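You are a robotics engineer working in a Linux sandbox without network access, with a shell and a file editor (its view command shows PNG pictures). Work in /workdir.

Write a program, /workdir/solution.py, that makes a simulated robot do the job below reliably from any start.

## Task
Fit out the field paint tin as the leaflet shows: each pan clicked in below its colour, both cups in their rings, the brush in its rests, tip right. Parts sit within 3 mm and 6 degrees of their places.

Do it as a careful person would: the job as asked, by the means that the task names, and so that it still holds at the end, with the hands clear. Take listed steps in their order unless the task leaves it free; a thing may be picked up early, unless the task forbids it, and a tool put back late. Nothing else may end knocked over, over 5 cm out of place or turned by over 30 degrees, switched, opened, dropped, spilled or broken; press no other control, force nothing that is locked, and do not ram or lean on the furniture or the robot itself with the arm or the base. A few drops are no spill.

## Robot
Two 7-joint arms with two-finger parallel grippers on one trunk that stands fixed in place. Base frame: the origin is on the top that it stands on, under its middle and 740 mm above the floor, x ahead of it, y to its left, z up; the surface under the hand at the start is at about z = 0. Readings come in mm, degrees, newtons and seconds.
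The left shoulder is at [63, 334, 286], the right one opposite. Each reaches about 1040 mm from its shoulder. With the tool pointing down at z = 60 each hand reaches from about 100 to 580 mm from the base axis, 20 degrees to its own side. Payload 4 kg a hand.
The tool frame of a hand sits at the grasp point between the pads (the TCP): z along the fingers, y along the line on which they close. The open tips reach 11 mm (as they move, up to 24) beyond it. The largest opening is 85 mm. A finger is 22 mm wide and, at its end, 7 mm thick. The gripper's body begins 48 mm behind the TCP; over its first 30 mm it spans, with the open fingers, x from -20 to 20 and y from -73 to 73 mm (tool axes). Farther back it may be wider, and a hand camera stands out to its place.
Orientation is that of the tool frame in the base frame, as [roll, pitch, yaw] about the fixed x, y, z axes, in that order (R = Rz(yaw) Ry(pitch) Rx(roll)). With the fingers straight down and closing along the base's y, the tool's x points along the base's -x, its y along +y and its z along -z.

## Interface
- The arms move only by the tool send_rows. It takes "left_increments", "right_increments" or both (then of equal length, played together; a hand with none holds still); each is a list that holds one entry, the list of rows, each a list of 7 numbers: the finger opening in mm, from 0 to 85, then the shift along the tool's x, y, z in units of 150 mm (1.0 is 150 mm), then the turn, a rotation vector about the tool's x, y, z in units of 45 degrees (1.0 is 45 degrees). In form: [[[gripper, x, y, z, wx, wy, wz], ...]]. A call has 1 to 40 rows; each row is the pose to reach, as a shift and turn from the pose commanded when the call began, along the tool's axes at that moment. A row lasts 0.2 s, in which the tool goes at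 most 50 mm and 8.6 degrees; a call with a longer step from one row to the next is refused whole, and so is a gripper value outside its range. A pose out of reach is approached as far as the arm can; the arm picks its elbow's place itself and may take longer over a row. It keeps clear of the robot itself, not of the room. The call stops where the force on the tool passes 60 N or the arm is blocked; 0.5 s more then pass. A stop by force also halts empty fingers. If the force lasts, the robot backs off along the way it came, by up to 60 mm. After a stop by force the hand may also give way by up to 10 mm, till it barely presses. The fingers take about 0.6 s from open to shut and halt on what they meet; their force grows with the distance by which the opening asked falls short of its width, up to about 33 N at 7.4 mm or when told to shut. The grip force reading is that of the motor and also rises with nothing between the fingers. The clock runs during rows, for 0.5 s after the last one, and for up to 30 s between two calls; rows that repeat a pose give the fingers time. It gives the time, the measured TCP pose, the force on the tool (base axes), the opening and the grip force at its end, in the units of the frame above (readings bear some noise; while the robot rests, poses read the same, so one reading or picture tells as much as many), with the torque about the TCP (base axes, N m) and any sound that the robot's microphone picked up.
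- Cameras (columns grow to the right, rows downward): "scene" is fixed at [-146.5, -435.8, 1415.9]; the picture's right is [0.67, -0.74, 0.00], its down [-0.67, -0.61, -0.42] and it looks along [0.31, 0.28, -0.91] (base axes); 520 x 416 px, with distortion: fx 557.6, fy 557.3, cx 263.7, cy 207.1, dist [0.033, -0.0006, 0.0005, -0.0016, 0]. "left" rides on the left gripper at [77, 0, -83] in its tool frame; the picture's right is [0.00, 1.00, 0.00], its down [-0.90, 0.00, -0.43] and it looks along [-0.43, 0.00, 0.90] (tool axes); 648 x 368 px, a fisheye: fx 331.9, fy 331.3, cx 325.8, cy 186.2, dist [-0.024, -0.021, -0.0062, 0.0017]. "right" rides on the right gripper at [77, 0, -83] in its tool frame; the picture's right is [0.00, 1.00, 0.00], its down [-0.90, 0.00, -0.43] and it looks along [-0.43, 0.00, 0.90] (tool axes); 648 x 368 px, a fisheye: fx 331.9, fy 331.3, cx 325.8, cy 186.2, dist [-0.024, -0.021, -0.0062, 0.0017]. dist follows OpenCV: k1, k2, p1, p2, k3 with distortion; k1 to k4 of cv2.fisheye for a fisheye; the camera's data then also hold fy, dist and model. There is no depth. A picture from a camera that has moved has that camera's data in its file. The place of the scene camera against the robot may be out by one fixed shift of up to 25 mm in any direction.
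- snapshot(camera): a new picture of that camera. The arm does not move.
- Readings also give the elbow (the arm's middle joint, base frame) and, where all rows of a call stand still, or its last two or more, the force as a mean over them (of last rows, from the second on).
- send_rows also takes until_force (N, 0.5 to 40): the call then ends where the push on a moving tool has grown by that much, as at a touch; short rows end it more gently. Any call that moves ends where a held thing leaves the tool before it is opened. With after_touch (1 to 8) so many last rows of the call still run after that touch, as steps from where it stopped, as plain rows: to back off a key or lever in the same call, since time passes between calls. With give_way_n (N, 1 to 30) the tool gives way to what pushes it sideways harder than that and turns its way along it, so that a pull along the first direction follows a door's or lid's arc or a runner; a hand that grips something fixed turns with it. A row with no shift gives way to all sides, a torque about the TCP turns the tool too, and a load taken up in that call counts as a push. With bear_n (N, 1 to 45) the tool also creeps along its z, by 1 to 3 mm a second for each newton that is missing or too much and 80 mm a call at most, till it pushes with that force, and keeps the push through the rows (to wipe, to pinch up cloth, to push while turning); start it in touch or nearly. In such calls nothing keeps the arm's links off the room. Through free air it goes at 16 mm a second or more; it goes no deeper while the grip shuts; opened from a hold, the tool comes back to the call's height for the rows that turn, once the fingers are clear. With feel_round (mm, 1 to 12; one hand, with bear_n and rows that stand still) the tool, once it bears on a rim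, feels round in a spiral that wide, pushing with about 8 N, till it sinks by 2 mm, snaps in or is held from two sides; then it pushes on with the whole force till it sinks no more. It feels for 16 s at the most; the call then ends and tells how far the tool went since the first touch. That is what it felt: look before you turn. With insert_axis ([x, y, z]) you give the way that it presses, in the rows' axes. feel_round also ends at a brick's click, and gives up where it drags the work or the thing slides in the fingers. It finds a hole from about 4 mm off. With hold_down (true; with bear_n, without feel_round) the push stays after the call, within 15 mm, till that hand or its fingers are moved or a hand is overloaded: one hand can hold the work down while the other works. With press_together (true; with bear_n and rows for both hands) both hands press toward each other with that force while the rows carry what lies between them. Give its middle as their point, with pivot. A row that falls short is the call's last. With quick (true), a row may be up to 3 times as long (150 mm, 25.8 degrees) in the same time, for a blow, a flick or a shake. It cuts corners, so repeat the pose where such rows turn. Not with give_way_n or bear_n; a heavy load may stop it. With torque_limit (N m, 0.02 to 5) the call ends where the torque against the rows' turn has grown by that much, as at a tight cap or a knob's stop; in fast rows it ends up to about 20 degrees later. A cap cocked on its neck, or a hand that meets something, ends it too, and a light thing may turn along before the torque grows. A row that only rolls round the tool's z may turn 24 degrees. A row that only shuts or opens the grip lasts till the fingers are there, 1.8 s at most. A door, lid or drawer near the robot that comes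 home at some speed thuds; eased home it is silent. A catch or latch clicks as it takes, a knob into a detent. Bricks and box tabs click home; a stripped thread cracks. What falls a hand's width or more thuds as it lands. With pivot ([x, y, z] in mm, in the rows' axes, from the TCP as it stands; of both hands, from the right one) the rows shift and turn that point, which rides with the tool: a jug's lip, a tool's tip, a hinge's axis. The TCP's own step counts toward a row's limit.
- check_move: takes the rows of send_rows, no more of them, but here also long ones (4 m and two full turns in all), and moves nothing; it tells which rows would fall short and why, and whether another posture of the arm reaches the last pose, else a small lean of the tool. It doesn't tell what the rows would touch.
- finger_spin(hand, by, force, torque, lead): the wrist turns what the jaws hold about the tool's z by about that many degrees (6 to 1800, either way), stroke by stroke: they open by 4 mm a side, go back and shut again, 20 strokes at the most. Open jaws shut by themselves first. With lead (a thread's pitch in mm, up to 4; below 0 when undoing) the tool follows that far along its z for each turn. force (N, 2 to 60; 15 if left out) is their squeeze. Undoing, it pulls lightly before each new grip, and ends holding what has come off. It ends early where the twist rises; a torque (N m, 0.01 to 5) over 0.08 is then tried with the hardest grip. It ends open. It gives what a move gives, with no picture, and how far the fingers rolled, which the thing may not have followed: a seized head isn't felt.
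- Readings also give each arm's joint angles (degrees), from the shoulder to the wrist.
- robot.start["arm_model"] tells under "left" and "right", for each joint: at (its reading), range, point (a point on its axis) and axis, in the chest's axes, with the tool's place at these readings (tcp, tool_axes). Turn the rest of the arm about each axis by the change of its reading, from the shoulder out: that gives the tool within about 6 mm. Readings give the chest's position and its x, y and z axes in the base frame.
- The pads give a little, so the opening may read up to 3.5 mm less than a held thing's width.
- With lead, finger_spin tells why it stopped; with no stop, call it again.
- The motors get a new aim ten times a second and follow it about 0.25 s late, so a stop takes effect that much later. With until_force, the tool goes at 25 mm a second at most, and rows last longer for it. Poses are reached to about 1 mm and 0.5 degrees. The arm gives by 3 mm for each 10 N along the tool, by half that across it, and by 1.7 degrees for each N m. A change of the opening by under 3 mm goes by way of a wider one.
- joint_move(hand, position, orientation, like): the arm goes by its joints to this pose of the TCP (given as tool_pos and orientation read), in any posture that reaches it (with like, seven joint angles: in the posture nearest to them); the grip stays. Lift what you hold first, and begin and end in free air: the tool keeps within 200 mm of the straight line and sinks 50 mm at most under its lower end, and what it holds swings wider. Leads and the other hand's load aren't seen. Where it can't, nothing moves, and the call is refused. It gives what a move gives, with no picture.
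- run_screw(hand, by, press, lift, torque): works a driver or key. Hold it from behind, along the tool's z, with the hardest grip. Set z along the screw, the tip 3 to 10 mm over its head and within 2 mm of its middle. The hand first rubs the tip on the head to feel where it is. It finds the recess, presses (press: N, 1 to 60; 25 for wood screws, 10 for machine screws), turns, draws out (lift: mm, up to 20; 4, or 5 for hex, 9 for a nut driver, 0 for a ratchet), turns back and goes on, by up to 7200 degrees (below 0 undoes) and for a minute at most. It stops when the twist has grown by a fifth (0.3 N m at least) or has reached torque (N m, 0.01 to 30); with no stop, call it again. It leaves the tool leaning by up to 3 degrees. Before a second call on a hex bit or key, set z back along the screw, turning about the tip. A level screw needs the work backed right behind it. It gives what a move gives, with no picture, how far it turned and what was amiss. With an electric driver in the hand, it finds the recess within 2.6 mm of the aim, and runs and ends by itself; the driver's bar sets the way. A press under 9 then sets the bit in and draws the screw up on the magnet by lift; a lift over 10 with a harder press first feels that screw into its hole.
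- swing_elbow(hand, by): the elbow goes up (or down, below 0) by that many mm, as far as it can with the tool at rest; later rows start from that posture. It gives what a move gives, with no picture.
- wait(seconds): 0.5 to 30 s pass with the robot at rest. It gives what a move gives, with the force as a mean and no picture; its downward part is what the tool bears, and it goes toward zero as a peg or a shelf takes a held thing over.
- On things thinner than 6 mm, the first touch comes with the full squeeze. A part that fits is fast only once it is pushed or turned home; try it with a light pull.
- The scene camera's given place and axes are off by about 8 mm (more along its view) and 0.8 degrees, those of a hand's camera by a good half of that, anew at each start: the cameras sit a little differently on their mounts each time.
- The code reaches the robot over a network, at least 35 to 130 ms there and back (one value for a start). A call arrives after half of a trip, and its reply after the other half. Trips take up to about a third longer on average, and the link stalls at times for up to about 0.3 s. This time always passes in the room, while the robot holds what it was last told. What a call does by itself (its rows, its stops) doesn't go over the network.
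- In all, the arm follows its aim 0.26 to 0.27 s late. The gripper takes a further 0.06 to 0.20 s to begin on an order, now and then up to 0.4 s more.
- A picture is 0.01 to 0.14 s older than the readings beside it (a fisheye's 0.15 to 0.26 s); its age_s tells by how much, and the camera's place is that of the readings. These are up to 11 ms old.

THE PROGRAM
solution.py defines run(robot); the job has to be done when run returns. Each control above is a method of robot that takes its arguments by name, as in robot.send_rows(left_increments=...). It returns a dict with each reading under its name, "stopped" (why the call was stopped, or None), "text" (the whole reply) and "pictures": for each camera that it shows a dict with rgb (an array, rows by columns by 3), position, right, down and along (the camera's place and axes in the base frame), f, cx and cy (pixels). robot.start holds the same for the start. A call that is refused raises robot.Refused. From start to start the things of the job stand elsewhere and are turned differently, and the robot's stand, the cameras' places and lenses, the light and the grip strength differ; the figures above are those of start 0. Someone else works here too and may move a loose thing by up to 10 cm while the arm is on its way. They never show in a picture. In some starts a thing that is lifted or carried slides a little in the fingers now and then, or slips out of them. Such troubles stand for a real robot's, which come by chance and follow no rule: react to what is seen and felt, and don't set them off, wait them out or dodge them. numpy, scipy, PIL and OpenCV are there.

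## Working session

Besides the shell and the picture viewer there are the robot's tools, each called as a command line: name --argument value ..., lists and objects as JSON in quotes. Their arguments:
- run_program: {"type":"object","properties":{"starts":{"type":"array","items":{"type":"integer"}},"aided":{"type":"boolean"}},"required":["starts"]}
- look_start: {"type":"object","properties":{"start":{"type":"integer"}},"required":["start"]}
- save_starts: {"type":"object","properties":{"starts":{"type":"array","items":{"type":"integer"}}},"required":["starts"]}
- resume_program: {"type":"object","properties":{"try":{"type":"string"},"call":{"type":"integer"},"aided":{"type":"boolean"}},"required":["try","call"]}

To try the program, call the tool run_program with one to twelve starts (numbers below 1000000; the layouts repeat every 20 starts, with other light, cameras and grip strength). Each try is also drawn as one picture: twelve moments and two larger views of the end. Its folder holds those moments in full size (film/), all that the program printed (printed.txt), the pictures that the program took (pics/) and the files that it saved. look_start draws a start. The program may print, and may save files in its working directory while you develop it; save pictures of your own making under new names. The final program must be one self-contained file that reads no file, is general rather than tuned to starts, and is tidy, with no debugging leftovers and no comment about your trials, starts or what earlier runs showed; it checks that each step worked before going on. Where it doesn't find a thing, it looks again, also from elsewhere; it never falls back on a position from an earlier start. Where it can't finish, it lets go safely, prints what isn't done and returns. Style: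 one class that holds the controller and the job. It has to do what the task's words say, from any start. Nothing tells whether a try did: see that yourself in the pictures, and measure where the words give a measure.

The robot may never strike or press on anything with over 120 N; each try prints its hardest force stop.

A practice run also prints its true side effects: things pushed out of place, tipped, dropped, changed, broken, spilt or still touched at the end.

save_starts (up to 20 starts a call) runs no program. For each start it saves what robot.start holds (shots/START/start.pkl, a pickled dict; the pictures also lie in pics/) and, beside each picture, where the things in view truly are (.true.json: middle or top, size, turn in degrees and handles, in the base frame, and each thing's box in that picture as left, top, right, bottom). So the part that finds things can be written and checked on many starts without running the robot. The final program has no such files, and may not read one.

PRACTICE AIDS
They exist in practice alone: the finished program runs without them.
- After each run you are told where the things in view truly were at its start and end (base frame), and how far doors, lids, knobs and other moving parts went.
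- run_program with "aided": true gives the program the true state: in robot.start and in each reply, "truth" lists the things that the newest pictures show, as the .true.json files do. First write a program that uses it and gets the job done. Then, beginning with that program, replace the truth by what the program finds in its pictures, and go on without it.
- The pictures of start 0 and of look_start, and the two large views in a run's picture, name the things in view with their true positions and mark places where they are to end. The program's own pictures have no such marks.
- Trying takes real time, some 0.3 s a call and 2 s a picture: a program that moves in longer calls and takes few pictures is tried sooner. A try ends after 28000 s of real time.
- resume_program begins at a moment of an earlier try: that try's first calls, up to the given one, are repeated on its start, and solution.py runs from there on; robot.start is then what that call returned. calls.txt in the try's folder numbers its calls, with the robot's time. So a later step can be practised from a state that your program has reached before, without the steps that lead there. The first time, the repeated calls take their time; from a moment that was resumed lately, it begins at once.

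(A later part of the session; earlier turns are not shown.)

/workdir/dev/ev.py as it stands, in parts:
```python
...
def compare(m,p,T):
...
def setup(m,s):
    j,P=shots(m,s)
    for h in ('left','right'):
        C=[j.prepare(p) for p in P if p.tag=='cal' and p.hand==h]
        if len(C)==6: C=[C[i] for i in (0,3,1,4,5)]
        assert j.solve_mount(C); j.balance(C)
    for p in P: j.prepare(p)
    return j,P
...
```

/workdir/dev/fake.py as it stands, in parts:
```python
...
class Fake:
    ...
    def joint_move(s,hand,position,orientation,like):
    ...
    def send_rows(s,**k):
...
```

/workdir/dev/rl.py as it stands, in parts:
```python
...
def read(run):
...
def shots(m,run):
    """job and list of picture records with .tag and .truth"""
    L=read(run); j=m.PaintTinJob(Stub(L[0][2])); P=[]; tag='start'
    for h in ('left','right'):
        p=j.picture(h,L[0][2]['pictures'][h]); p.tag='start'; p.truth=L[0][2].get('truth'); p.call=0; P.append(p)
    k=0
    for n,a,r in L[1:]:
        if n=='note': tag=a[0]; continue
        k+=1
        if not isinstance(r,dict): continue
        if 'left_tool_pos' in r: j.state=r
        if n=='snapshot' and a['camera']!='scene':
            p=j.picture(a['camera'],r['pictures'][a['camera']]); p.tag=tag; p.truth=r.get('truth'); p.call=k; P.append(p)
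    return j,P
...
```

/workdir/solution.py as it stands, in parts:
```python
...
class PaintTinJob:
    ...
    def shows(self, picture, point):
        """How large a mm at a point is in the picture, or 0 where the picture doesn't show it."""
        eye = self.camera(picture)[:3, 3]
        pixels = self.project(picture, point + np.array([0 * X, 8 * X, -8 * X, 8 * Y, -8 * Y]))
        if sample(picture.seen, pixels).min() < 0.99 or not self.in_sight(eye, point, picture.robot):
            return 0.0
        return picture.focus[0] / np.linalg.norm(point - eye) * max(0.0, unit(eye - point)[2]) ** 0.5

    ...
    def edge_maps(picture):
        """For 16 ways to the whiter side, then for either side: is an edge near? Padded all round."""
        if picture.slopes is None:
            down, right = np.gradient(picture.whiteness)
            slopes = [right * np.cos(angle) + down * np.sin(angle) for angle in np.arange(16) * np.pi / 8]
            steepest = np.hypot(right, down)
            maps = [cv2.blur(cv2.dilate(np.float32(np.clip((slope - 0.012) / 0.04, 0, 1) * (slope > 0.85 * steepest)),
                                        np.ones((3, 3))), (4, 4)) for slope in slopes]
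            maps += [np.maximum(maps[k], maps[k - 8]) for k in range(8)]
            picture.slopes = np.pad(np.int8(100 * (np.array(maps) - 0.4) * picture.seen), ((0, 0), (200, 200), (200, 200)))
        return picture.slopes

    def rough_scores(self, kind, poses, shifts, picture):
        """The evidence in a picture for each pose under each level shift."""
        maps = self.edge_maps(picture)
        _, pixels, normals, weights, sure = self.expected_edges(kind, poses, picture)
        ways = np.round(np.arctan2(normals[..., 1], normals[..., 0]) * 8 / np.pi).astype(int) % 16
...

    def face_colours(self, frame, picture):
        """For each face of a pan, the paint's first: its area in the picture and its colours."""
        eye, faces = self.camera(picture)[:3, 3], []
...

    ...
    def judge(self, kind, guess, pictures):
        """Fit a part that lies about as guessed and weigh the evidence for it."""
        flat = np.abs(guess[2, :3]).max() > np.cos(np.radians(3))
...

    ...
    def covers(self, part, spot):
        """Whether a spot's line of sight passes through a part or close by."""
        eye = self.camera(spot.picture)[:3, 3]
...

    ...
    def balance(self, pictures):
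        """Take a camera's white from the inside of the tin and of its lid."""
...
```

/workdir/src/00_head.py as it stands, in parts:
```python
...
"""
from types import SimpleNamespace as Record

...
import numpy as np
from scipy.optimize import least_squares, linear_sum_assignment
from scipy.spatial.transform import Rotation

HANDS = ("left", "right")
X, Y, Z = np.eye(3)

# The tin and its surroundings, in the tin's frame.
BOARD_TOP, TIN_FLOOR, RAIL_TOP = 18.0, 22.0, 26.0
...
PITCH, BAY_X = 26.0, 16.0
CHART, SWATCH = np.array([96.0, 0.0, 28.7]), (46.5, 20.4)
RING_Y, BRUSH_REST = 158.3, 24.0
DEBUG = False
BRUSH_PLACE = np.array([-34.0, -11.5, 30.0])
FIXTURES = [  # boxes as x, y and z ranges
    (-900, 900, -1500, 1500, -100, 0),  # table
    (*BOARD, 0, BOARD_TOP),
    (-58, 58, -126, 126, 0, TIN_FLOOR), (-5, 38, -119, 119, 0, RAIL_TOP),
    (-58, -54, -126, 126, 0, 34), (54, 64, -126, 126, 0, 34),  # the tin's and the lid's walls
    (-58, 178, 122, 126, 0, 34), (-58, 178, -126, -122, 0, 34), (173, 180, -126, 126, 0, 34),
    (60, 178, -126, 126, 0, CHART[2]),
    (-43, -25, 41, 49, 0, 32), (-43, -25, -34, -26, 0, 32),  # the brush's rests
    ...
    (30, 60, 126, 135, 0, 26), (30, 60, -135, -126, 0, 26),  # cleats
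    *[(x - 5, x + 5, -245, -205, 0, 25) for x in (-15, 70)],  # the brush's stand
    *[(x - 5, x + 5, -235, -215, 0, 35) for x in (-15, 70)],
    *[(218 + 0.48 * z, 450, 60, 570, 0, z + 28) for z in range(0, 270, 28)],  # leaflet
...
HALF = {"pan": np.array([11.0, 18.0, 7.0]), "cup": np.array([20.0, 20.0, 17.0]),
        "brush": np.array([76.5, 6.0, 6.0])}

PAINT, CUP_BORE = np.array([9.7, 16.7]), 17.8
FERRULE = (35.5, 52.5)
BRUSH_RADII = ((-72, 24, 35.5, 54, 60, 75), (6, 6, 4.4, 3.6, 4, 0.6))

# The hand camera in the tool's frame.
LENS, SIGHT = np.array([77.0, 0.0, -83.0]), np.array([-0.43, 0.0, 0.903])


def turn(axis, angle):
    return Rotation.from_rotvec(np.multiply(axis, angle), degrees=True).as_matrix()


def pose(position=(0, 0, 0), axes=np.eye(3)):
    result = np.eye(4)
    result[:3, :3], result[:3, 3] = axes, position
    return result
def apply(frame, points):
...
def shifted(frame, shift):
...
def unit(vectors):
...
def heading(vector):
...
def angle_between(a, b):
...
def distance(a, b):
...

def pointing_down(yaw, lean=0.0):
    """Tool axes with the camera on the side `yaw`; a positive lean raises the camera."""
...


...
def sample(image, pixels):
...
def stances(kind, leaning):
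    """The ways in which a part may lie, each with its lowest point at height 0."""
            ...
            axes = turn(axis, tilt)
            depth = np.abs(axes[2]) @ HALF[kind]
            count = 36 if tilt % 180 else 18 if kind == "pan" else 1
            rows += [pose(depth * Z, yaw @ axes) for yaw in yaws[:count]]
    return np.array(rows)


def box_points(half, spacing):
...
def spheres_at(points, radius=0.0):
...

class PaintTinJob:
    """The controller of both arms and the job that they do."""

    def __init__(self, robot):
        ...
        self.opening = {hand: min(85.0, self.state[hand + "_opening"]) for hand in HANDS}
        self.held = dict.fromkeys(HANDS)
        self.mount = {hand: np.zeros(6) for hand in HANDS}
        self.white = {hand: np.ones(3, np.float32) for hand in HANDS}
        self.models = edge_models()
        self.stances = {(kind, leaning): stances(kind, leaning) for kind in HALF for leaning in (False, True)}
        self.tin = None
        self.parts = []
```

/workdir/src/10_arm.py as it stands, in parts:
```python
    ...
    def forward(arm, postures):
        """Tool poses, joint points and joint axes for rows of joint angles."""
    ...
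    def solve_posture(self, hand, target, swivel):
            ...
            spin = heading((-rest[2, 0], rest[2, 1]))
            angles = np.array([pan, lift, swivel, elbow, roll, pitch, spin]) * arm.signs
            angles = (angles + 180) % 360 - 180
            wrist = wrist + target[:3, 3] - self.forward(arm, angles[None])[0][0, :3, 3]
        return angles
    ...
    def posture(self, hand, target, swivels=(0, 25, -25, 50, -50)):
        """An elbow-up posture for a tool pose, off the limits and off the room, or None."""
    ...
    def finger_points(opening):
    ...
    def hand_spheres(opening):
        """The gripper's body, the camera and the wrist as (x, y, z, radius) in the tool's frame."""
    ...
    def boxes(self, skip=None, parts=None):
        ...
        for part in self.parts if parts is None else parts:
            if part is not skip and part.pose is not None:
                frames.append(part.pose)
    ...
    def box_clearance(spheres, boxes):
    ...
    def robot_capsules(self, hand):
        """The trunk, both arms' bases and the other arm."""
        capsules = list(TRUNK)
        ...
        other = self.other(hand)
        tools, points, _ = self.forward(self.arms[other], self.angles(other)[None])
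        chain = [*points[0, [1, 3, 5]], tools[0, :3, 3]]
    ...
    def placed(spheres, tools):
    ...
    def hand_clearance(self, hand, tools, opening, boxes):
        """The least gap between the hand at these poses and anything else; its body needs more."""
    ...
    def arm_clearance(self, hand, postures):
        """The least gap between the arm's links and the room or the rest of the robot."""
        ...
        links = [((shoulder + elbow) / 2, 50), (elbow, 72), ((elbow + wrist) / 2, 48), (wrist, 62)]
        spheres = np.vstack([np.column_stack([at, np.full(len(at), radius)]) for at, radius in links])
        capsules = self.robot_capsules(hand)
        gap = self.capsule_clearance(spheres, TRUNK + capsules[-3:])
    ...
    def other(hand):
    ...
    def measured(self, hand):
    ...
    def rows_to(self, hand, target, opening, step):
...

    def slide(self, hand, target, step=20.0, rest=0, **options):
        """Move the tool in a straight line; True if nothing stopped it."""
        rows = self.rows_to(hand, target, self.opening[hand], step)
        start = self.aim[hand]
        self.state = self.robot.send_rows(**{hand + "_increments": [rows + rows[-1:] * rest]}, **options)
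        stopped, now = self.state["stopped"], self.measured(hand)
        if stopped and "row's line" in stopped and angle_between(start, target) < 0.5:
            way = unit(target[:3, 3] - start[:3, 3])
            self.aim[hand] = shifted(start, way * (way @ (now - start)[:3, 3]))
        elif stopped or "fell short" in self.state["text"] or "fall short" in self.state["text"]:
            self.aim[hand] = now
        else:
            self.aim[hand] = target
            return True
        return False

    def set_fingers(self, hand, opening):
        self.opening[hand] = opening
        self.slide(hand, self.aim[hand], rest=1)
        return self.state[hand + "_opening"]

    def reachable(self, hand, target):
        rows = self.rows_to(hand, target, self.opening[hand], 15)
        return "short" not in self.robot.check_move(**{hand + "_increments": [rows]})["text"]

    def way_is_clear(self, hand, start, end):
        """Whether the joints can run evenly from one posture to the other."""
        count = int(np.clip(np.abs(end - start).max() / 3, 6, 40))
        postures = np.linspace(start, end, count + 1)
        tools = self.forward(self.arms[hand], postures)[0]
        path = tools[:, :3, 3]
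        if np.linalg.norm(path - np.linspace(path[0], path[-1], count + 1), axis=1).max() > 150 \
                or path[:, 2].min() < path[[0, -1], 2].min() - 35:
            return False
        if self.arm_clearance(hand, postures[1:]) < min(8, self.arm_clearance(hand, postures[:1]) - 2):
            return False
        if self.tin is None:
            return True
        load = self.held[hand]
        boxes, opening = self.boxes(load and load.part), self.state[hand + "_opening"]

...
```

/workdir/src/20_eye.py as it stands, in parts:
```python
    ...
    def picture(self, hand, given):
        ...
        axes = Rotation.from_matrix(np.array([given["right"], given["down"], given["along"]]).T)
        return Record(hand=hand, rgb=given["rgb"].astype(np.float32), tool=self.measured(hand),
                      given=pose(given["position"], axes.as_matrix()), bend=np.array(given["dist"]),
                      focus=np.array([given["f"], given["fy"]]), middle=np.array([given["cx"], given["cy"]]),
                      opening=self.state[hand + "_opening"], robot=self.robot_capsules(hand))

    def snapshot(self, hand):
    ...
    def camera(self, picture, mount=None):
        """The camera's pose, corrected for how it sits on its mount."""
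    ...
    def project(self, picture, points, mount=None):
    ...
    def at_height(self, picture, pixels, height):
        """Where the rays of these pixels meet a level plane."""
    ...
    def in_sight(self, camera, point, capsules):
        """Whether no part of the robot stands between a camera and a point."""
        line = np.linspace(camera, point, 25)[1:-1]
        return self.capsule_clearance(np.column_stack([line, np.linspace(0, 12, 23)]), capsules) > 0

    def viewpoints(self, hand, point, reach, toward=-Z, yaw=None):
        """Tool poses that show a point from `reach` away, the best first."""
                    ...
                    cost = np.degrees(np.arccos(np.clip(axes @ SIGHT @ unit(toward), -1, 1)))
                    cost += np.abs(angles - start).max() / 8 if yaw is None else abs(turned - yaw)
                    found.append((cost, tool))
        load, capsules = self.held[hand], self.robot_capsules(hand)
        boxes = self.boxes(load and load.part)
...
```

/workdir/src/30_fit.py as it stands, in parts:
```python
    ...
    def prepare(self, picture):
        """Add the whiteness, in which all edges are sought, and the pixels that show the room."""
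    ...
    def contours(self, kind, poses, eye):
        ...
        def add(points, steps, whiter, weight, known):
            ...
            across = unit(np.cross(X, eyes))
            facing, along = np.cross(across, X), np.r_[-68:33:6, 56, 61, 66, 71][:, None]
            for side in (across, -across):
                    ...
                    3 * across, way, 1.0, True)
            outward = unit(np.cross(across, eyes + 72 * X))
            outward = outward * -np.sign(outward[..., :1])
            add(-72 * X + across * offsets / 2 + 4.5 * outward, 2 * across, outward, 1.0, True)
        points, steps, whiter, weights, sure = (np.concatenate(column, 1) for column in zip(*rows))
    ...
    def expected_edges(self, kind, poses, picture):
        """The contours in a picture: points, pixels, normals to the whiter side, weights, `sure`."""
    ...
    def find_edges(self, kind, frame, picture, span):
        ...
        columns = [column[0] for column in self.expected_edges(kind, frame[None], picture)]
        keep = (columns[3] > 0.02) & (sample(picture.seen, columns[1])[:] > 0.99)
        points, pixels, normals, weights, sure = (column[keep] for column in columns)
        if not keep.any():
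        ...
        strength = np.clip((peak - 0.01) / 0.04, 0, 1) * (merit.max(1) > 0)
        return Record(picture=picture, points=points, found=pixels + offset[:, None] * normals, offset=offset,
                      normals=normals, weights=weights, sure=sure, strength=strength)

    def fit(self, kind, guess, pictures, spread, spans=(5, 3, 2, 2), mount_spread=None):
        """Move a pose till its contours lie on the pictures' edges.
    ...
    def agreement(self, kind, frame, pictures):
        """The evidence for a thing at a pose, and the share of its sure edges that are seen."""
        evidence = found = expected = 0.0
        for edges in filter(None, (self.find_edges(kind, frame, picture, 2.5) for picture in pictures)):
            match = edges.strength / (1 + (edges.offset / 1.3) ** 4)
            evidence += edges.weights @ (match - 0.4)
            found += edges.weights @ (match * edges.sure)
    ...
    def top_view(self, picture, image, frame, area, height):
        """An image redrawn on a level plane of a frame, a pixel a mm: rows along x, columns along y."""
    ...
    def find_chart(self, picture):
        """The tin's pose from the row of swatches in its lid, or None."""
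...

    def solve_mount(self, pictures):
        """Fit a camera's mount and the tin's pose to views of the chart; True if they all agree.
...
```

```bash
cd /workdir; cp -r src /workdir/dev/src_old; python3 - <<'E'
import re
def sub(path, old, new, count=1):
    s=open(path).read(); assert old in s, (path, old); open(path,'w').write(s.replace(old,new,count))
h='src/00_head.py'
sub(h,'''RING_Y, BRUSH_REST = 158.3, 24.0
DEBUG = False
BRUSH_PLACE = np.array([-34.0, -11.5, 30.0])
''','''RING_Y, RING_FLOOR, STAND_TOP = 158.3, 20.0, 24.0
BRUSH_PLACE = (-34.0, -11.5, 29.0)
''')
sub(h,'''    (-58, 58, -126, 126, 0, TIN_FLOOR), (-5, 38, -119, 119, 0, RAIL_TOP),
''','''    (-58, 58, -126, 126, 0, TIN_FLOOR),
    (-5, -2.5, -119, 119, 0, RAIL_TOP), (34.5, 38, -119, 119, 0, RAIL_TOP),  # the bays' rails
    *[(-5, 38, y - 1.5, y + 1.5, 0, RAIL_TOP) for y in np.arange(-4.5, 5) * PITCH],
''')
sub(h,'''    *[(x - 5, x + 5, -245, -205, 0, 25) for x in (-15, 70)],  # the brush's stand
''','''    *[(x - 5, x + 5, -245, -205, 0, STAND_TOP) for x in (-15, 70)],  # the brush's stand
''')
sub(h,'''        "brush": np.array([76.5, 6.0, 6.0])}

PAINT, CUP_BORE = np.array([9.7, 16.7]), 17.8
FERRULE = (35.5, 52.5)
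BRUSH_RADII = ((-72, 24, 35.5, 54, 60, 75), (6, 6, 4.4, 3.6, 4, 0.6))
''','''        "brush": np.array([76.5, 6.0, 6.0])}
COUNT = {"pan": 9, "cup": 2, "brush": 1}
PAINT, CUP_BORE = np.array([9.7, 16.7]), 17.8
BUTT, FERRULE = -73.7, (33.8, 50.8)
BRUSH_RADII = ((BUTT, 22.3, 33.8, 52.3, 58.3, 73.3), (6, 6, 4.4, 3.6, 4, 0.6))

# Grips, in a part's frame: the lines on which the fingers close, the point that they aim at, and
# how far their tips may pass it; the first depth is the one for seating the part.
CLOSING = {"pan": (0, 180, 90, 270), "cup": range(0, 360, 15), "brush": (0, 180)}
GRIP_POINT = {"pan": 0 * X, "cup": 0 * X, "brush": -19 * X}
DEPTHS = {"pan": (-1, 4, 1.5, -3.5), "cup": (2,), "brush": (3,)}
CARRY_HEIGHT = 62.0  # above anything that stands on the board

# Where the cameras search, in the tin's frame, on its left; mirrored for its right.
SURVEY = ((-120, 90), (-125, 270), (-30, 330), (100, 270))
WIDER_SURVEY = ((-175, 30), (-180, 190), (-110, 410), (70, 410), (150, 200), (-30, 210), (60, 60))
''')
sub(h,'''def pointing_down(''','''def wrapped(angle):
    return (angle + 180) % 360 - 180


def upright(frame):
    return frame[2, 2] > np.cos(np.radians(8))


def slanted(azimuth, slant):
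    """The downward line of sight from a camera that stands off toward `azimuth`."""
    return turn(Z, azimuth) @ turn(Y, slant) @ -Z


def extent(kind, way):
    """How far a part reaches from its middle along a way in its own frame."""
    x, y, z = np.abs(way) * HALF[kind]
    return {"pan": x + y + z, "cup": np.hypot(x, y) + z, "brush": x + np.hypot(y, z)}[kind]


def tint(colour):
    """Hue and chroma, which glare and shade change least."""
    red, green, blue = colour
    vector = (red - (green + blue) / 2, (green - blue) * 0.866)
    return heading(vector), np.hypot(*vector) + 1


def pointing_down(''')
sub(h,'''            depth = np.abs(axes[2]) @ HALF[kind]
            count = 36 if tilt % 180 else 18 if kind == "pan" else 1
            rows += [pose(depth * Z, yaw @ axes) for yaw in yaws[:count]]
''','''            count = 36 if tilt % 180 else 18 if kind == "pan" else 1
            rows += [pose(extent(kind, axes[2]) * Z, yaw @ axes) for yaw in yaws[:count]]
''')
sub(h,'''class PaintTinJob:''','''def places():
    """Where the parts belong, in the leaflet's order. `rim` is the height at which a part enters."""
    rows = [(f"pan {k + 1}", "pan", (BAY_X, (4 - k) * PITCH, TIN_FLOOR + HALF["pan"][2]), RAIL_TOP)
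            for k in range(COUNT["pan"])]
    rows += [(f"{name} cup", "cup", (0, side * RING_Y, RING_FLOOR + HALF["cup"][2]), 30.0)
             for name, side in (("left", 1), ("right", -1))]
    rows += [("brush", "brush", BRUSH_PLACE, 33.0)]
    return [Record(name=name, kind=kind, point=np.array(point), rim=rim, part=None, swatch=None)
            for name, kind, point, rim in rows]


class PaintTinJob:''')
sub(h,'''        self.held = dict.fromkeys(HANDS)
''','''        self.held = dict.fromkeys(HANDS)
        self.waiting = {hand: self.angles(hand) for hand in HANDS}
        self.working = None
''')
sub(h,'''        self.tin = None
        self.parts = []
''','''        self.places = places()
        self.parts = []
        self.tin = None
        self.last_seen = None
        self.draw_relief()
''')

a='src/10_arm.py'
sub(a,'''            angles = np.array([pan, lift, swivel, elbow, roll, pitch, spin]) * arm.signs
            angles = (angles + 180) % 360 - 180
''','''            angles = wrapped(np.array([pan, lift, swivel, elbow, roll, pitch, spin]) * arm.signs)
''')
sub(a,"if part is not skip and part.pose is not None:","if part is not skip:")
sub(a,'''"""The trunk, both arms' bases and the other arm."""''','''"""The trunk, both arms' bases and the other arm where it waits."""''')
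sub(a,"self.angles(other)[None])","self.waiting[other][None])")
sub(a,'''        spheres = np.vstack([np.column_stack([at, np.full(len(at), radius)]) for at, radius in links])
''','''        spheres = np.vstack([spheres_at(at, radius) for at, radius in links])
''')
s=open(a).read(); s=s[:s.index('    def slide(')]
s+='''    def slide(self, hand, target, step=20.0, rest=0, **options):
        """Move the tool in a straight line; True if it got there."""
        rows = self.rows_to(hand, target, self.opening[hand], step)
        start = self.aim[hand]
        self.state = self.robot.send_rows(**{hand + "_increments": [rows + rows[-1:] * rest]}, **options)
        stopped, now = self.state["stopped"], self.measured(hand)
        pressing = np.linalg.norm(self.state[hand + "_force"]) > 3
        if stopped and "row's line" in stopped and angle_between(start, target) < 0.5:
            way = unit(target[:3, 3] - start[:3, 3])
            self.aim[hand] = shifted(start, way * (way @ (now - start)[:3, 3]))
        elif stopped or "bear_n" in options or distance(now, target) > (12 if pressing else 1.5):
            self.aim[hand] = now
        else:
            self.aim[hand] = target
        return not stopped and distance(now, target) < 6

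    def set_fingers(self, hand, opening):
        if opening != self.opening[hand]:
            self.opening[hand] = opening
            self.slide(hand, self.aim[hand], rest=1)
        return self.state[hand + "_opening"]

    def way_is_clear(self, hand, start, end):
        """Whether the joints can run evenly from one posture to the other."""
        count = int(np.clip(np.abs(end - start).max() / 3, 6, 40))
        postures = np.linspace(start, end, count + 1)
        tools = self.forward(self.arms[hand], postures)[0]
        path = tools[:, :3, 3]
        if np.linalg.norm(path - np.linspace(path[0], path[-1], count + 1), axis=1).max() > 150 \\
                or path[:, 2].min() < path[[0, -1], 2].min() - 35:
            return False
        if self.arm_clearance(hand, postures[1:]) < min(8, self.arm_clearance(hand, postures[:1]) - 2):
            return False
        if self.tin is None:
            return True
        load, opening = self.held[hand], self.state[hand + "_opening"]
        boxes = self.boxes(load and load.part)

        def gap(poses):
            least = min(self.hand_clearance(hand, poses, opening, boxes),
                        self.lowest(poses, opening, load) - CARRY_HEIGHT + 16)
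            if load:
                least = min(least, self.box_clearance(self.placed(self.outline(load), poses), boxes))
            return least

        return gap(tools[1:-1]) > min(10, gap(tools[[0, -1]]) - 2)

    @staticmethod
    def outline(load):
        """Points round a held part, in the tool's frame."""
        return spheres_at(apply(load.grip, box_points(HALF[load.part.kind], 16)))

    def lowest(self, tools, opening, load=None):
        """The height of the lowest point of a hand and its load."""
        spheres = [self.finger_points(opening), self.hand_spheres(opening)]
        spheres = self.placed(np.vstack(spheres + [self.outline(load)] if load else spheres), tools)
        return (spheres[:, 2] - spheres[:, 3]).min()

    def raised(self, tool, opening, load=None):
        """The pose straight above one, at which a hand and its load pass over everything."""
        return shifted(tool, max(15, CARRY_HEIGHT - self.lowest(tool, opening, load)) * Z)

    def route(self, hand, target, goal):
        """Legs (pose, posture) to the target, over higher ground where the direct way is barred."""
        here, start = self.aim[hand], self.angles(hand)
        if self.way_is_clear(hand, start, goal):
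            return [(target, goal)]
        between = self.forward(self.arms[hand], np.array([(start + goal) / 2]))[0][0]
        between[2, 3] = max(between[2, 3], (here[2, 3] + target[2, 3]) / 2)
        home = self.home(hand)
        for rise in (10, 30, 70, 130):
            up, middle, over = (shifted(stop, rise * Z) for stop in (here, between, target))
            detours = [[middle], [over], [up], [up, over], [up, middle, over]]
            if rise > 30:
                detours += [[home], [up, home], [home, over], [up, home, over]]
            for stops in detours:
                legs = [(stop, self.posture(hand, stop)) for stop in stops] + [(target, goal)]
                chain = [start] + [angles for _, angles in legs]
                if all(angles is not None for angles in chain) \\
                        and all(self.way_is_clear(hand, a, b) for a, b in zip(chain, chain[1:])):
                    return legs
        return None

    def travel(self, hand, target):
        """Take the tool through free air to a pose, the other arm waiting; True if it got there."""
        if self.working not in (None, hand):
            self.park(self.working)
        self.working = hand
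        goal = self.posture(hand, target)
        legs = goal is not None and self.route(hand, target, goal)
        if not legs:
            trace("no route", hand, target[:3, 3].round(), goal is None)
            return False
        for stop, angles in legs:
            orientation = Rotation.from_matrix(stop[:3, :3]).as_euler("xyz", degrees=True)
            try:
                self.state = self.robot.joint_move(hand=hand, position=stop[:3, 3].tolist(),
                                                   orientation=orientation.tolist(), like=angles.tolist())
            except self.robot.Refused as refusal:
                trace("refused", hand, stop[:3, 3].round(), refusal)
                return False
            now = self.measured(hand)
            if self.state["stopped"] or distance(now, stop) > 4:
                trace("travel stopped", self.state["stopped"], distance(now, stop))
                self.aim[hand] = now
                return False
            self.aim[hand] = stop
        return True

    def home(self, hand):
        """Where a hand waits: ahead of its own shoulder, clear of the tin and of the other arm."""
        return pose((370, 285 if hand == "left" else -430, 230), pointing_down(-45 * SIDE[hand]))

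    def park(self, hand):
        if not self.travel(hand, self.home(hand)):
            self.slide(hand, shifted(self.aim[hand], max(0, 230 - self.aim[hand][2, 3]) * Z), until_force=10)
            self.travel(hand, self.home(hand))
        self.waiting[hand], self.working = self.angles(hand), None

'''
open(a,'w').write(s)
sub(h,'''HANDS = ("left", "right")
''','''HANDS = ("left", "right")
SIDE = {"left": 1, "right": -1}
''')

e='src/20_eye.py'
sub(e,'''        return Record(hand=hand, rgb=given["rgb"].astype(np.float32), tool=self.measured(hand),
                      given=pose(given["position"], axes.as_matrix()), bend=np.array(given["dist"]),
                      focus=np.array([given["f"], given["fy"]]), middle=np.array([given["cx"], given["cy"]]),
                      opening=self.state[hand + "_opening"], robot=self.robot_capsules(hand))
''','''        return self.prepare(Record(
            hand=hand, rgb=given["rgb"].astype(np.float32), tool=self.measured(hand),
            given=pose(given["position"], axes.as_matrix()), bend=np.array(given["dist"]),
            focus=np.array([given["f"], given["fy"]]), middle=np.array([given["cx"], given["cy"]]),
            opening=self.state[hand + "_opening"], robot=self.robot_capsules(hand)))
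''')
sub(e,"np.column_stack([line, np.linspace(0, 12, 23)])","spheres_at(line, np.linspace(0, 12, 23))")
sub(e,"abs(turned - yaw)","abs(turned - yaw)")
s=open(e).read(); s=s[:s.index("        load, capsules = self.held[hand]")]
s+='''        boxes, capsules = self.boxes(), self.robot_capsules(hand)
        for _, tool in sorted(found, key=lambda entry: entry[0]):
            if self.in_sight(apply(tool, LENS), point, capsules) and self.lowest(tool, 85) > 40 \\
                    and self.hand_clearance(hand, tool, 85, boxes) > 12 \\
                    and self.posture(hand, tool) is not None:
                yield tool

    def look(self, hand, point, reach, toward=-Z, yaw=None):
        """A picture of a point, or None where this hand can't get one."""
        for _, tool in zip(range(4), self.viewpoints(hand, point, reach, toward, yaw)):
            if self.travel(hand, tool):
                self.set_fingers(hand, 85)
                return self.snapshot(hand)
        return None

    def hands_for(self, point):
        """Both hands, the one on the point's side of the tin first."""
        return HANDS if point[1] > self.tin[1, 3] + 1 else HANDS[::-1]

    def look_at(self, point, reach, slants=(-Z,)):
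        """Pictures of a point along these lines of sight, by whichever hand can take them."""
        pictures = [next(filter(None, (self.look(hand, point, reach, toward)
                                       for hand in self.hands_for(point))), None) for toward in slants]
        return list(filter(None, pictures))
'''
open(e,'w').write(s)

f='src/30_fit.py'
sub(f,"np.r_[-68:33:6, 56, 61, 66, 71]","np.r_[-69:31:6, 54, 59, 64, 69]")
sub(f,"eyes + 72 * X","eyes - BUTT * X")
sub(f,"add(-72 * X + across","add(BUTT * X + across")
sub(f,'''        keep = (columns[3] > 0.02) & (sample(picture.seen, columns[1])[:] > 0.99)
''','''        keep = (columns[3] > 0.02) & (sample(picture.seen, columns[1]) > 0.99)
        if kind != "tin":
            keep &= self.unhidden(picture, columns[0])
''')
sub(f,'''        return Record(picture=picture, points=points, found=pixels + offset[:, None] * normals, offset=offset,
                      normals=normals, weights=weights, sure=sure, strength=strength)
''','''        return Record(picture=picture, points=points, offset=offset, normals=normals, weights=weights,
                      sure=sure, strength=strength)
''')
sub(f,'''            match = edges.strength / (1 + (edges.offset / 1.3) ** 4)
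''','''            trust = edges.weights * edges.strength * edges.sure
            blur = np.clip(trust @ edges.offset / (trust.sum() + 1), -0.9, 0.2)
            match = edges.strength / (1 + ((edges.offset - blur * edges.sure) / 1.3) ** 4)
''')
sub(f,"picture, 2.5) for picture","picture, 3) for picture")
s=open(f).read(); s=s[:s.index("    def solve_mount(")]
s+='''    def fit_mount(self, tin, pictures, spans):
        """Fit a camera's mount and the tin's pose together to that camera's views of the chart."""
        tin = self.fit("tin", self.levelled(tin, 0), pictures, np.diag([20, 20, 1, 0.1, 0.1, 3]) ** 2,
                       spans, mount_spread=np.repeat([4, 0.6], 3))
        return self.levelled(tin, tin[2, 3])

    def solve_mount(self, pictures):
        """Calibrate a camera on views of the chart; True if they all agree.

        The first view has to show the whole chart; each further one is turned a little more.
        """
        self.mount[pictures[0].hand] = np.zeros(6)
        tin = self.find_chart(pictures[0])
        if tin is None:
            return False
        tin = self.levelled(tin @ pose(CHART), CHART[2]) @ pose(-CHART)
        for count in range(1, len(pictures) + 1):
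            tin = self.fit_mount(tin, pictures[:count], (20, 20, 12, 6, 3, 2, 2))
        if any(self.agreement("tin", tin, [picture])[1] < 0.8 for picture in pictures):
            return False
        self.tin = tin
        return True

    @staticmethod
    def levelled(frame, height):
        return pose((*frame[:2, 3], height), turn(Z, heading(frame[:3, 0])))
'''
open(f,'w').write(s)
E
cat > src/40_find.py <<'E'

    # ------------------------------------------------------------------ finding parts

    def seated(self):
        return [place.part for place in self.places if place.part]

    def loose(self, kind):
        return [part for part in self.parts
                if part.kind == kind and all(part is not other for other in self.seated())]

    def missing(self, kind):
        return COUNT[kind] - sum(part.kind == kind for part in self.parts)

    def draw_relief(self):
        """Map the heights of the fixtures and the seated pans, a cell a mm."""
        half = HALF["pan"][[1, 0, 2]]
        blocks = FIXTURES + [np.column_stack([place.point - half, place.point + half]).ravel()
                             for place in self.places if place.part and place.kind == "pan"]
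        self.relief = np.zeros((1400, 1400), np.float32)
        for *ranges, _, top in sorted(blocks, key=lambda block: block[5]):
            x0, x1, y0, y1 = np.clip(np.round(ranges).astype(int) + 700, 0, 1400)
            self.relief[x0:x1, y0:y1] = top

    def floor(self, points):
        """The height of the relief under points."""
        cells = np.clip((points - self.tin[:3, 3]) @ self.tin[:3, :2] + 700, 0, 1399).astype(int)
        return self.relief[cells[..., 0], cells[..., 1]] + self.tin[2, 3]

    def unhidden(self, picture, points):
        """Which points the relief doesn't hide from a picture."""
        steps = points + unit(self.camera(picture)[:3, 3] - points) * np.reshape((3, 7, 14, 28), (4, 1, 1))
        return (steps[..., 2] > self.floor(steps) - 1).all(0)

    def shows(self, picture, point):
        """How large a mm at a point is in the picture, or 0 where the picture doesn't show it."""
        eye = self.camera(picture)[:3, 3]
        pixels = self.project(picture, point + np.array([0 * X, 8 * X, -8 * X, 8 * Y, -8 * Y]))
        if sample(picture.seen, pixels).min() < 0.99 or not self.in_sight(eye, point, picture.robot):
            return 0.0
        return picture.focus[0] / np.linalg.norm(point - eye) * max(0.0, unit(eye - point)[2]) ** 0.5

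    def best_views(self, pictures, point):
        sizes = [self.shows(picture, point) for picture in pictures]
        return [pictures[k] for k in np.argsort(sizes)[::-1][:3] if sizes[k] > 0.6]

    def spots(self, picture):
        """Points where something small is darker or whiter than its ground."""
        area, height = (-260, 218, -540, 540), 22
        view = self.top_view(picture, picture.whiteness, self.tin, area, height)
        seen = self.top_view(picture, picture.seen, self.tin, area, height) > 0.99
        wide, narrow = np.ones((47, 47), np.uint8), np.ones((6, 6), np.uint8)
        dark, white = (cv2.morphologyEx(cv2.morphologyEx(view, hat, wide), cv2.MORPH_OPEN, narrow)
                       for hat in (cv2.MORPH_BLACKHAT, cv2.MORPH_TOPHAT))
        steps = cv2.morphologyEx(view, cv2.MORPH_GRADIENT, np.ones((3, 3)))
        sharp = cv2.blur(np.minimum(steps, 0.2), (29, 29)) > 0.03
        contrast = cv2.GaussianBlur(np.maximum(dark, white) * seen, (0, 0), 4)
        peaks = (contrast >= cv2.dilate(contrast, np.ones((21, 21)))) & (contrast > 0.1) & sharp
        found = []
        for row, column in np.argwhere(peaks):
            x, y = area[0] + row, area[2] + column
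            point = apply(self.tin, (x, y, height))
            size = self.shows(picture, point)
            if size > 0.7:
                found.append(Record(picture=picture, point=point, rank=size * min(contrast[row, column], 0.3),
                                    in_tin=-68 < x < 184 and abs(y) < 135 or abs(x) < 28 and abs(y) < 192))
        return found

    @staticmethod
    def edge_maps(picture):
        """For 16 ways to the whiter side, then for either side: is an edge near? Padded all round."""
        if picture.slopes is None:
            down, right = np.gradient(picture.whiteness)
            steepest, maps = np.hypot(right, down), []
            for angle in np.arange(16) * np.pi / 8:
                slope = right * np.cos(angle) + down * np.sin(angle)
                edge = np.float32(np.clip((slope - 0.012) / 0.04, 0, 1) * (slope > 0.85 * steepest))
                maps.append(cv2.blur(cv2.dilate(edge, np.ones((3, 3))), (4, 4)))
            maps += [np.maximum(maps[k], maps[k - 8]) for k in range(8)]
            picture.slopes = np.pad(np.int8(100 * (np.array(maps) - 0.4) * picture.seen),
                                    ((0, 0), (200, 200), (200, 200)))
        return picture.slopes

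    def rough_scores(self, kind, poses, shifts, picture):
        """The evidence in a picture for each pose under each level shift."""
        maps = self.edge_maps(picture)
        _, pixels, normals, weights, sure = self.expected_edges(kind, poses, picture)
        ways = np.round(np.arctan2(normals[..., 1], normals[..., 0]) * 8 / np.pi).astype(int) % 16
        strides = np.array([1, maps.shape[2]])
        cells = np.clip(np.round(pixels), -100, np.array(picture.seen.shape[::-1]) + 99).astype(int) + 200
        index = np.where(sure, ways, 16 + ways % 8) * maps[0].size + cells @ strides
        ahead, behind = (self.project(picture, poses[:, None, :3, 3] + way * np.array([X, Y])) for way in (5, -5))
        moves = np.clip(np.round(shifts @ (ahead - behind) / 10), -99, 99).astype(int) @ strides
        return np.array([maps.take(move[:, None] + row[weight > 0.02]) @ weight[weight > 0.02]
                         for move, row, weight in zip(moves, index, weights)]) / 100

    def colours_at(self, picture, points):
        """The white-balanced colours of those points that a picture shows."""
        pixels = self.project(picture, points)
        seen = (sample(picture.seen, pixels) > 0.99) & self.unhidden(picture, points)
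        return sample(picture.rgb, pixels)[seen] / self.white[picture.hand]

    def face_colours(self, frame, picture):
        """For each face of a pan, the paint's first: its area in the picture and its colours."""
        eye, faces = self.camera(picture)[:3, 3], []
        for axis, sign in ((2, 1), (2, -1), (0, 1), (0, -1), (1, 1), (1, -1)):
            half = HALF["pan"] * (np.arange(3) != axis)
            middle = (HALF["pan"] - half) * sign
            points = apply(frame, middle + box_points(0.65 * half, 5))
            colours, sight = self.colours_at(picture, points), eye - apply(frame, middle)
            area = 4 * half[half > 0].prod() * max(0, sign * frame[:3, axis] @ unit(sight))
            faces.append((area * picture.focus[0] ** 2 / (sight @ sight) * len(colours) / len(points), colours))
        return faces

    def colour_evidence(self, kind, frame, picture):
        """Paint and the brush's handle have to be coloured, and the rest of a pan white."""
        faces = self.face_colours(frame, picture) if kind == "pan" else []
        if kind == "brush":
            handle = self.colours_at(picture, apply(frame, np.arange(-65, 25, 3.0)[:, None] * X + 2 * Z))
            faces = [(40 * len(handle), handle)]
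        evidence = 0.0
        for k, (area, colours) in enumerate(faces):
            if area > 0:
                coloured = np.clip((np.ptp(colours, axis=1) / (colours.max(1) + 10) - 0.17) / 0.12, 0, 1).mean()
                evidence += min(area, 1500) / 150 * (1.5 * coloured - 1 if k == 0 else -0.5 * coloured)
        return evidence

    def judge(self, kind, guess, pictures, spans=(5, 3, 2, 2)):
        """Fit a part that lies about as guessed and weigh the evidence for it."""
        flat = np.abs(guess[2, :3]).max() > np.cos(np.radians(3))
        spread = (6, 6, 0.4, 0.5, 0.5, 10) if flat else (6, 6, 4, 10, 10, 10)
        frame = self.fit(kind, guess, pictures, np.diag(spread) ** 2, spans)
        if kind == "brush":
            across = unit(np.cross(Z, frame[:3, 0]))
            frame[:3, 1:3] = np.column_stack([across, np.cross(frame[:3, 0], across)])
        evidence, share = self.agreement(kind, frame, pictures)
        evidence += sum(self.colour_evidence(kind, frame, picture) for picture in pictures)
        if kind == "pan":
            points = spheres_at(apply(frame, box_points(HALF[kind], 3)))
            gap = self.box_clearance(points, self.boxes(parts=self.seated()))
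            evidence -= 0.1 * abs(evidence) * np.clip(abs(gap) - 2, 0, 3)
        return Record(kind=kind, pose=frame, evidence=evidence * (1 if flat else 0.85), share=share, flat=flat,
                      pictures=list(pictures), examined=False)

    def search(self, kind, leaning, point, pictures, radius=12):
        """Fits of a part, lying flat or leaning, on the first picture's line of sight to a point."""
        levels = np.unique(self.floor(point + box_points(np.array([26, 26, 0]), 2.5)).round(1))
        levels = levels[levels < 45][:-1 if leaning and kind != "brush" else None]
        if kind == "brush":
            levels, radius = np.unique(np.append(levels[:3], STAND_TOP + self.tin[2, 3])), 4
        if not len(levels):
            return []
        shifts = np.mgrid[-radius:radius + 1:2, -radius:radius + 1:2].reshape(2, -1).T
        poses = np.concatenate([shifted(self.stances[kind, leaning], level * Z) for level in levels])
        poses[:, :2, 3] += self.at_height(pictures[0], self.project(pictures[0], point), poses[:, 2, 3])[:, :2]
        scores = sum(self.rough_scores(kind, poses, shifts, picture) for picture in pictures)
        tried, fits = [], []
        for k in np.argsort(-scores.max(1)):
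            stance = np.append(poses[k, 2, :3], poses[k, 2, 3] / 20)
            ahead = poses[k, :3, 0 if kind == "brush" else 2]
            if len(fits) == 6 or scores[k].max() < max(1.5, 0.5 * scores.max()):
                break
            if all(np.abs(stance - other).max() > 0.1 or ahead @ way < 0 for other, way in tried):
                tried.append((stance, ahead))
                fits.append(self.judge(kind, shifted(poses[k], np.append(shifts[scores[k].argmax()], 0)), pictures))
        return fits

    def part_clearance(self, part, points):
        return self.box_clearance(spheres_at(points), (np.linalg.inv([part.pose]), HALF[part.kind][None]))

    def covers(self, part, spot):
        """Whether a spot's line of sight passes through a part or close by."""
        way = unit(self.camera(spot.picture)[:3, 3] - spot.point)
        return self.part_clearance(part, spot.point + np.arange(-60, 60, 3.0)[:, None] * way) < 7

    def plausible(self, part):
        """Whether a fit is good enough to be a part, in a place that no known part takes up."""
        points = apply(part.pose, box_points(0.8 * HALF[part.kind], 4))
        return part.share > 0.65 and part.evidence > 6 \
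            and all(self.part_clearance(other, points) > -3 for other in self.parts)

    def detect(self, pictures, in_tin=True):
        """Add the missing parts that these pictures show: the plain cases first, then the best rest."""
        spots = [spot for picture in pictures for spot in self.spots(picture) if in_tin or not spot.in_tin]
        distinct, doubtful = [], []
        for spot in sorted(spots, key=lambda spot: -spot.rank):
            if sum(np.linalg.norm(spot.point - other.point) < 12 for other in distinct) < 2:
                others = [picture for picture in pictures if picture is not spot.picture]
                spot.views = [spot.picture] + self.best_views(others, spot.point)[:2]
                distinct.append(spot)
        for leaning, kind in product((False, True), ("cup", "brush", "pan")):
            for spot in distinct:
                if self.missing(kind) and not any(self.covers(part, spot) for part in self.parts):
                    fits = filter(self.plausible, self.search(kind, leaning, spot.point, spot.views))
                    best = max(fits, key=lambda part: part.evidence, default=None)
                    if best:
                        plain = best.share > 0.8 and best.evidence > 15
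                        trace("  fit", kind, best.pose[:3, 3].round(), best.pose[2, :3].round(2), len(best.pictures), round(best.evidence, 1), round(best.share, 2), plain)
                        (self.parts if plain else doubtful).append(best)
        for part in sorted(doubtful, key=lambda part: -part.evidence * part.share ** 2):
            if self.missing(part.kind) and self.plausible(part):
                self.parts.append(part)
        for picture in pictures:
            picture.slopes = None

    def read_chart(self, pictures):
        """Take a camera's white from the inside of the tin, and the bays' colours from the chart."""
        hand = pictures[0].hand

        def colours(middle, half):
            points = apply(self.tin, middle + box_points(np.array(half), 3))
            return np.vstack([self.colours_at(picture, points) for picture in pictures])

        self.white[hand] = np.ones(3, np.float32)
        whites = np.vstack([colours(middle, (15, 110, 0)) for middle in ((-28, 0, TIN_FLOOR), (155, 0, CHART[2]))])
        whites = whites[(whites.max(1) < 248) & (whites.min(1) > 90)]
        if len(whites) > 20:
            white = np.median(whites / whites.max(1, keepdims=True), 0)
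            self.white[hand] = np.float32(white / white.mean())
        for place in self.places[:COUNT["pan"]]:
            place.swatch = tint(np.median(colours(CHART + (-13, place.point[1], 0), (6, 6, 0)), 0))
E
sed -i 's/^from types import/from itertools import product\nfrom types import/; s/import least_squares, linear_sum_assignment/import linear_sum_assignment/' src/00_head.py
cat > src/trace.py <<'E'


def trace(*what):
    print(*what)
E
cat > build.sh <<'E'
#!/bin/sh
cd /workdir/src; cat [0-9][0-9]_*.py trace.py "$@" > ../solution.py
E
./build.sh
python3 - <<'E'
s=open('/workdir/dev/ev.py').read()
s=s.replace("assert j.solve_mount(C); j.balance(C)","""C=C[:4]; assert j.solve_mount(C); j.read_chart(C)
        j.tin=j.fit_mount(j.tin,C+[j.prepare(p) for p in P if p.tag=='survey' and p.hand==h],(4,3,2,2))""")
open('/workdir/dev/ev.py','w').write(s)
s=open('/workdir/dev/rl.py').read()
s=s.replace("        if 'left_tool_pos' in r: j.state=r\n","        if 'left_tool_pos' in r: j.state=r; j.waiting={h:j.angles(h) for h in m.HANDS}\n")
open('/workdir/dev/rl.py','w').write(s)
E
cat > dev/t_det.py <<'E'
from ev import *
import time
m=load()
for s in map(int,sys.argv[1:]):
    j,P=setup(m,s); T=P[0].truth+[t for p in P for t in p.truth]
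    m.trace=lambda *a: None if a[-1] else print(*a)
    t0=time.time(); j.detect([p for p in P if p.tag=='survey'],False); F=j.parts
    print('==',s,len(F),round(time.time()-t0,1))
    for p in F: print('  ',p.kind,len(p.pictures),round(p.evidence,1),round(p.share,2),compare(m,p,T)[1][:100 if not m.upright(p.pose) else 46])
E
(python3 dev/t_det.py 102 113 119 > /tmp/a.txt 2>&1 &) ; python3 dev/t_det.py 114 108 107 > /tmp/b.txt 2>&1; sleep 10; cat /tmp/a.txt /tmp/b.txt
```

```text
  fit pan [100. 136.   7.] [-0. -0. -1.] 3 14.7 0.87 False
== 102 12 5.9
   cup 1 20.9 0.95 ok  water cup d=[ 0.8 -0.1 -0. ] tilt 0/0 head
   cup 2 27.6 0.97 ok  water cup d=[ 0.5  0.4 -0. ] tilt 0/0 head
   brush 1 19.2 0.89 ok  pocket brush d=[ 1.4 -0.  -0.1] tilt 0/90 
   pan 2 42.9 0.95 ok  pink paint pan d=[ 0.6  0.3 -0.1] tilt 0/0
   pan 2 42.9 0.91 ok  orange paint pan d=[ 0.9 -0.3 -0.1] tilt 0
   pan 3 65.0 0.96 ok  yellow paint pan d=[ 0.7  0.2 -0.1] tilt 0
   pan 2 45.6 0.97 ok  purple paint pan d=[ 0.9  0.1 -0.2] tilt 0
   pan 3 53.3 0.97 ok  green paint pan d=[ 0.9 -0.  -0.3] tilt 0/
   pan 2 41.0 0.98 ok  blue paint pan d=[ 0.6  0.4 -0. ] tilt 0/0
   pan 3 57.1 0.91 ok  red paint pan d=[0.7 0.2 0. ] tilt 0/0 hea
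   pan 3 57.5 0.98 ok  brown paint pan d=[ 0.6  0.4 -0. ] tilt 0/
   pan 3 16.2 0.89 ok  teal paint pan d=[ 1.  -0.4 -0.3] tilt 179/180 head(x 0 y -89 z 127)/180
== 113 12 4.2
   cup 1 20.9 0.97 ok  water cup d=[-0.1 -0.9 -0.1] tilt 0/0 head
   cup 2 35.8 0.96 ok  water cup d=[-0.4 -0.3 -0.3] tilt 0/0 head
   brush 3 49.3 0.88 ok  pocket brush d=[-0.  -0.6 -0.3] tilt 0/90 
   pan 2 38.5 0.97 ok  pink paint pan d=[-0.1 -0.8 -0.2] tilt 0/0
   pan 3 60.3 0.93 ok  red paint pan d=[-0.2 -0.8 -0.2] tilt 0/0 
   pan 2 45.8 0.98 ok  purple paint pan d=[-0.3 -0.2 -0.2] tilt 0
   pan 2 43.9 0.93 ok  yellow paint pan d=[-0.2 -0.8 -0.4] tilt 0
   pan 2 40.0 0.97 ok  blue paint pan d=[-0.1 -0.8 -0.2] tilt 0/0
   pan 2 29.0 0.89 ok  teal paint pan d=[-0.2 -1.1 -0.4] tilt 0/0
   pan 2 44.9 0.98 ok  green paint pan d=[-0.2 -0.2 -0.1] tilt 0/
   pan 3 23.9 0.94 ok  orange paint pan d=[ 0.3 -0.5 -0.4] tilt 179/180 head(x 6 y -83 z 68)/6
   pan 3 48.6 0.91 ok  brown paint pan d=[-0.2 -0.9 -0.3] tilt 0/
  fit pan [ 178. -497.    7.] [ 0. -0. -1.] 1 8.5 0.88 False
== 119 12 16.4
   cup 1 21.2 0.94 ok  water cup d=[ 0.2  0.3 -0.2] tilt 0/0 head
   cup 2 35.5 0.97 ok  water cup d=[ 0.2  0.7 -0.2] tilt 0/0 head
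   brush 1 20.4 0.88 ok  pocket brush d=[ 0.6  0.5 -0.3] tilt 0/90 
   pan 2 46.8 0.97 ok  purple paint pan d=[ 0.3  0.4 -0.6] tilt 0
   pan 3 59.7 0.95 ok  red paint pan d=[ 0.4  0.4 -0.3] tilt 0/0 
   pan 2 40.6 0.98 ok  blue paint pan d=[ 0.2  0.6 -0.2] tilt 0/0
   pan 2 43.3 0.97 ok  pink paint pan d=[ 0.3  0.5 -0.2] tilt 0/0
   pan 3 57.6 0.97 ok  green paint pan d=[ 0.3  0.4 -0.5] tilt 0/
   pan 1 22.5 0.97 ok  teal paint pan d=[ 0.3  0.5 -0.3] tilt 0/0
   pan 2 45.8 0.95 ok  yellow paint pan d=[ 0.4  0.5 -0.2] tilt 0
   pan 3 55.1 0.96 ok  brown paint pan d=[ 0.4  0.6 -0.3] tilt 0/
   pan 1 8.5 0.88 ok  orange paint pan d=[ 0.7  0.8 -0.3] tilt 179/180 head(x 78 y -11 z 79)/78
  fit pan [119.  74.  15.] [-0.01  0.77  0.64] 3 20.6 0.75 False
  fit pan [119.  74.  15.] [-0.01  0.78  0.63] 3 20.6 0.75 False
  fit pan [119.  74.  15.] [-0.    0.77  0.64] 3 20.7 0.7 False
== 114 12 17.5
   cup 3 41.3 0.96 ok  water cup d=[-0.3  0.1 -0.3] tilt 0/0 head
   brush 2 31.6 0.86 ok  pocket brush d=[ 0.1  0.  -0.3] tilt 0/90 
   pan 3 60.4 0.97 ok  purple paint pan d=[-0.1  0.2 -0.4] tilt 0
   pan 2 47.3 0.97 ok  green paint pan d=[-0.   0.1 -0.4] tilt 0/
   pan 2 44.8 0.98 ok  blue paint pan d=[-0.4 -0.4 -0.4] tilt 0/0
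   pan 1 23.8 0.96 ok  pink paint pan d=[-0.4 -0.7 -0.3] tilt 0/0
   pan 2 43.6 0.94 ok  yellow paint pan d=[-0.4 -0.5 -0.6] tilt 0
   pan 2 44.3 0.96 ok  orange paint pan d=[-0.1  0.2 -0.5] tilt 0
   pan 3 21.3 0.94 ok  teal paint pan d=[ 0.   0.1 -0.4] tilt 89/90 head(x -146 y -88 z -178)/159
   pan 2 35.3 0.86 ok  brown paint pan d=[-0.3  0.1 -0.4] tilt 0/
   cup 1 16.6 0.97 ok  water cup d=[-1.1  0.1  0.9] tilt 0/0 head
   pan 3 20.6 0.75 BAD red paint pan d=[-1.1 -0.2 -2.1] tilt 50/49 head(x -91 y -2 z 178)/-91
  fit pan [178. 372.  11.] [-1.  0.  0.] 2 14.4 0.95 False
  fit pan [178. 372.  11.] [-1.  0.  0.] 2 14.4 0.95 False
  fit pan [178. 372.  11.] [-1.  0.  0.] 2 14.4 0.95 False
  fit pan [178. 372.  11.] [-1.    0.01  0.01] 2 12.2 0.95 False
  fit pan [175. 373.  12.] [-0.95 -0.02  0.3 ] 2 12.2 0.93 False
== 108 12 18.0
   cup 2 36.4 0.96 ok  water cup d=[-0.2  0.7  0.1] tilt 0/0 head
   cup 2 34.7 0.98 ok  water cup d=[-0.1  0.5 -0. ] tilt 0/0 head
   brush 2 39.1 0.91 ok  pocket brush d=[ 0.3  0.7 -0. ] tilt 0/90 
   pan 3 60.2 0.97 ok  teal paint pan d=[-0.4  0.4  0.2] tilt 0/0
   pan 3 55.8 0.92 ok  orange paint pan d=[-0.1  0.6 -0.2] tilt 0
   pan 2 40.2 0.98 ok  blue paint pan d=[-0.2  0.6  0.1] tilt 0/0
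   pan 2 44.7 0.97 ok  pink paint pan d=[-0.4  0.5  0.1] tilt 0/0
   pan 2 47.1 0.98 ok  purple paint pan d=[-0.1  0.8 -0. ] tilt 0
   pan 2 45.9 0.95 ok  yellow paint pan d=[-0.5  0.5  0. ] tilt 0
   pan 3 61.7 0.94 ok  green paint pan d=[-0.1  0.7 -0.2] tilt 0/
   pan 3 56.6 0.98 ok  brown paint pan d=[-0.3  0.5  0.2] tilt 0/
   pan 2 14.4 0.95 ok  red paint pan d=[-0.4 -0.4  0.1] tilt 89/90 head(x 153 y -117 z 152)/-179
== 107 12 2.8
   cup 1 21.4 0.95 ok  water cup d=[ 0.4 -0.1 -0. ] tilt 0/0 head
   cup 2 34.0 0.98 ok  water cup d=[ 0.6  0.2 -0.1] tilt 0/0 head
   brush 2 33.0 0.86 ok  pocket brush d=[ 0.9 -0.2 -0.2] tilt 0/90 
   pan 2 46.5 0.97 ok  purple paint pan d=[ 0.6 -0.  -0.2] tilt 0
   pan 3 24.5 0.87 ok  orange paint pan d=[ 0.6  0.  -0.6] tilt 89/90 head(x 152 y -133 z 136)/-17
   pan 2 41.7 0.94 ok  green paint pan d=[ 0.9 -0.1 -0.2] tilt 0/
   pan 2 41.8 0.98 ok  blue paint pan d=[ 0.7  0.  -0.2] tilt 0/0
   pan 3 58.3 0.96 ok  yellow paint pan d=[ 0.6 -0.1 -0.3] tilt 0
   pan 2 40.0 0.97 ok  pink paint pan d=[ 0.7 -0.1 -0.2] tilt 0/0
   pan 3 20.9 0.93 ok  red paint pan d=[ 0.6 -0.6 -0.3] tilt 89/90 head(x -173 y -90 z 179)/40
   pan 3 20.1 0.93 ok  teal paint pan d=[ 1.   0.2 -0.3] tilt 89/90 head(x 151 y -80 z -170)/11
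   pan 3 52.4 0.98 ok  brown paint pan d=[ 0.7 -0.  -0.3] tilt 0/
```

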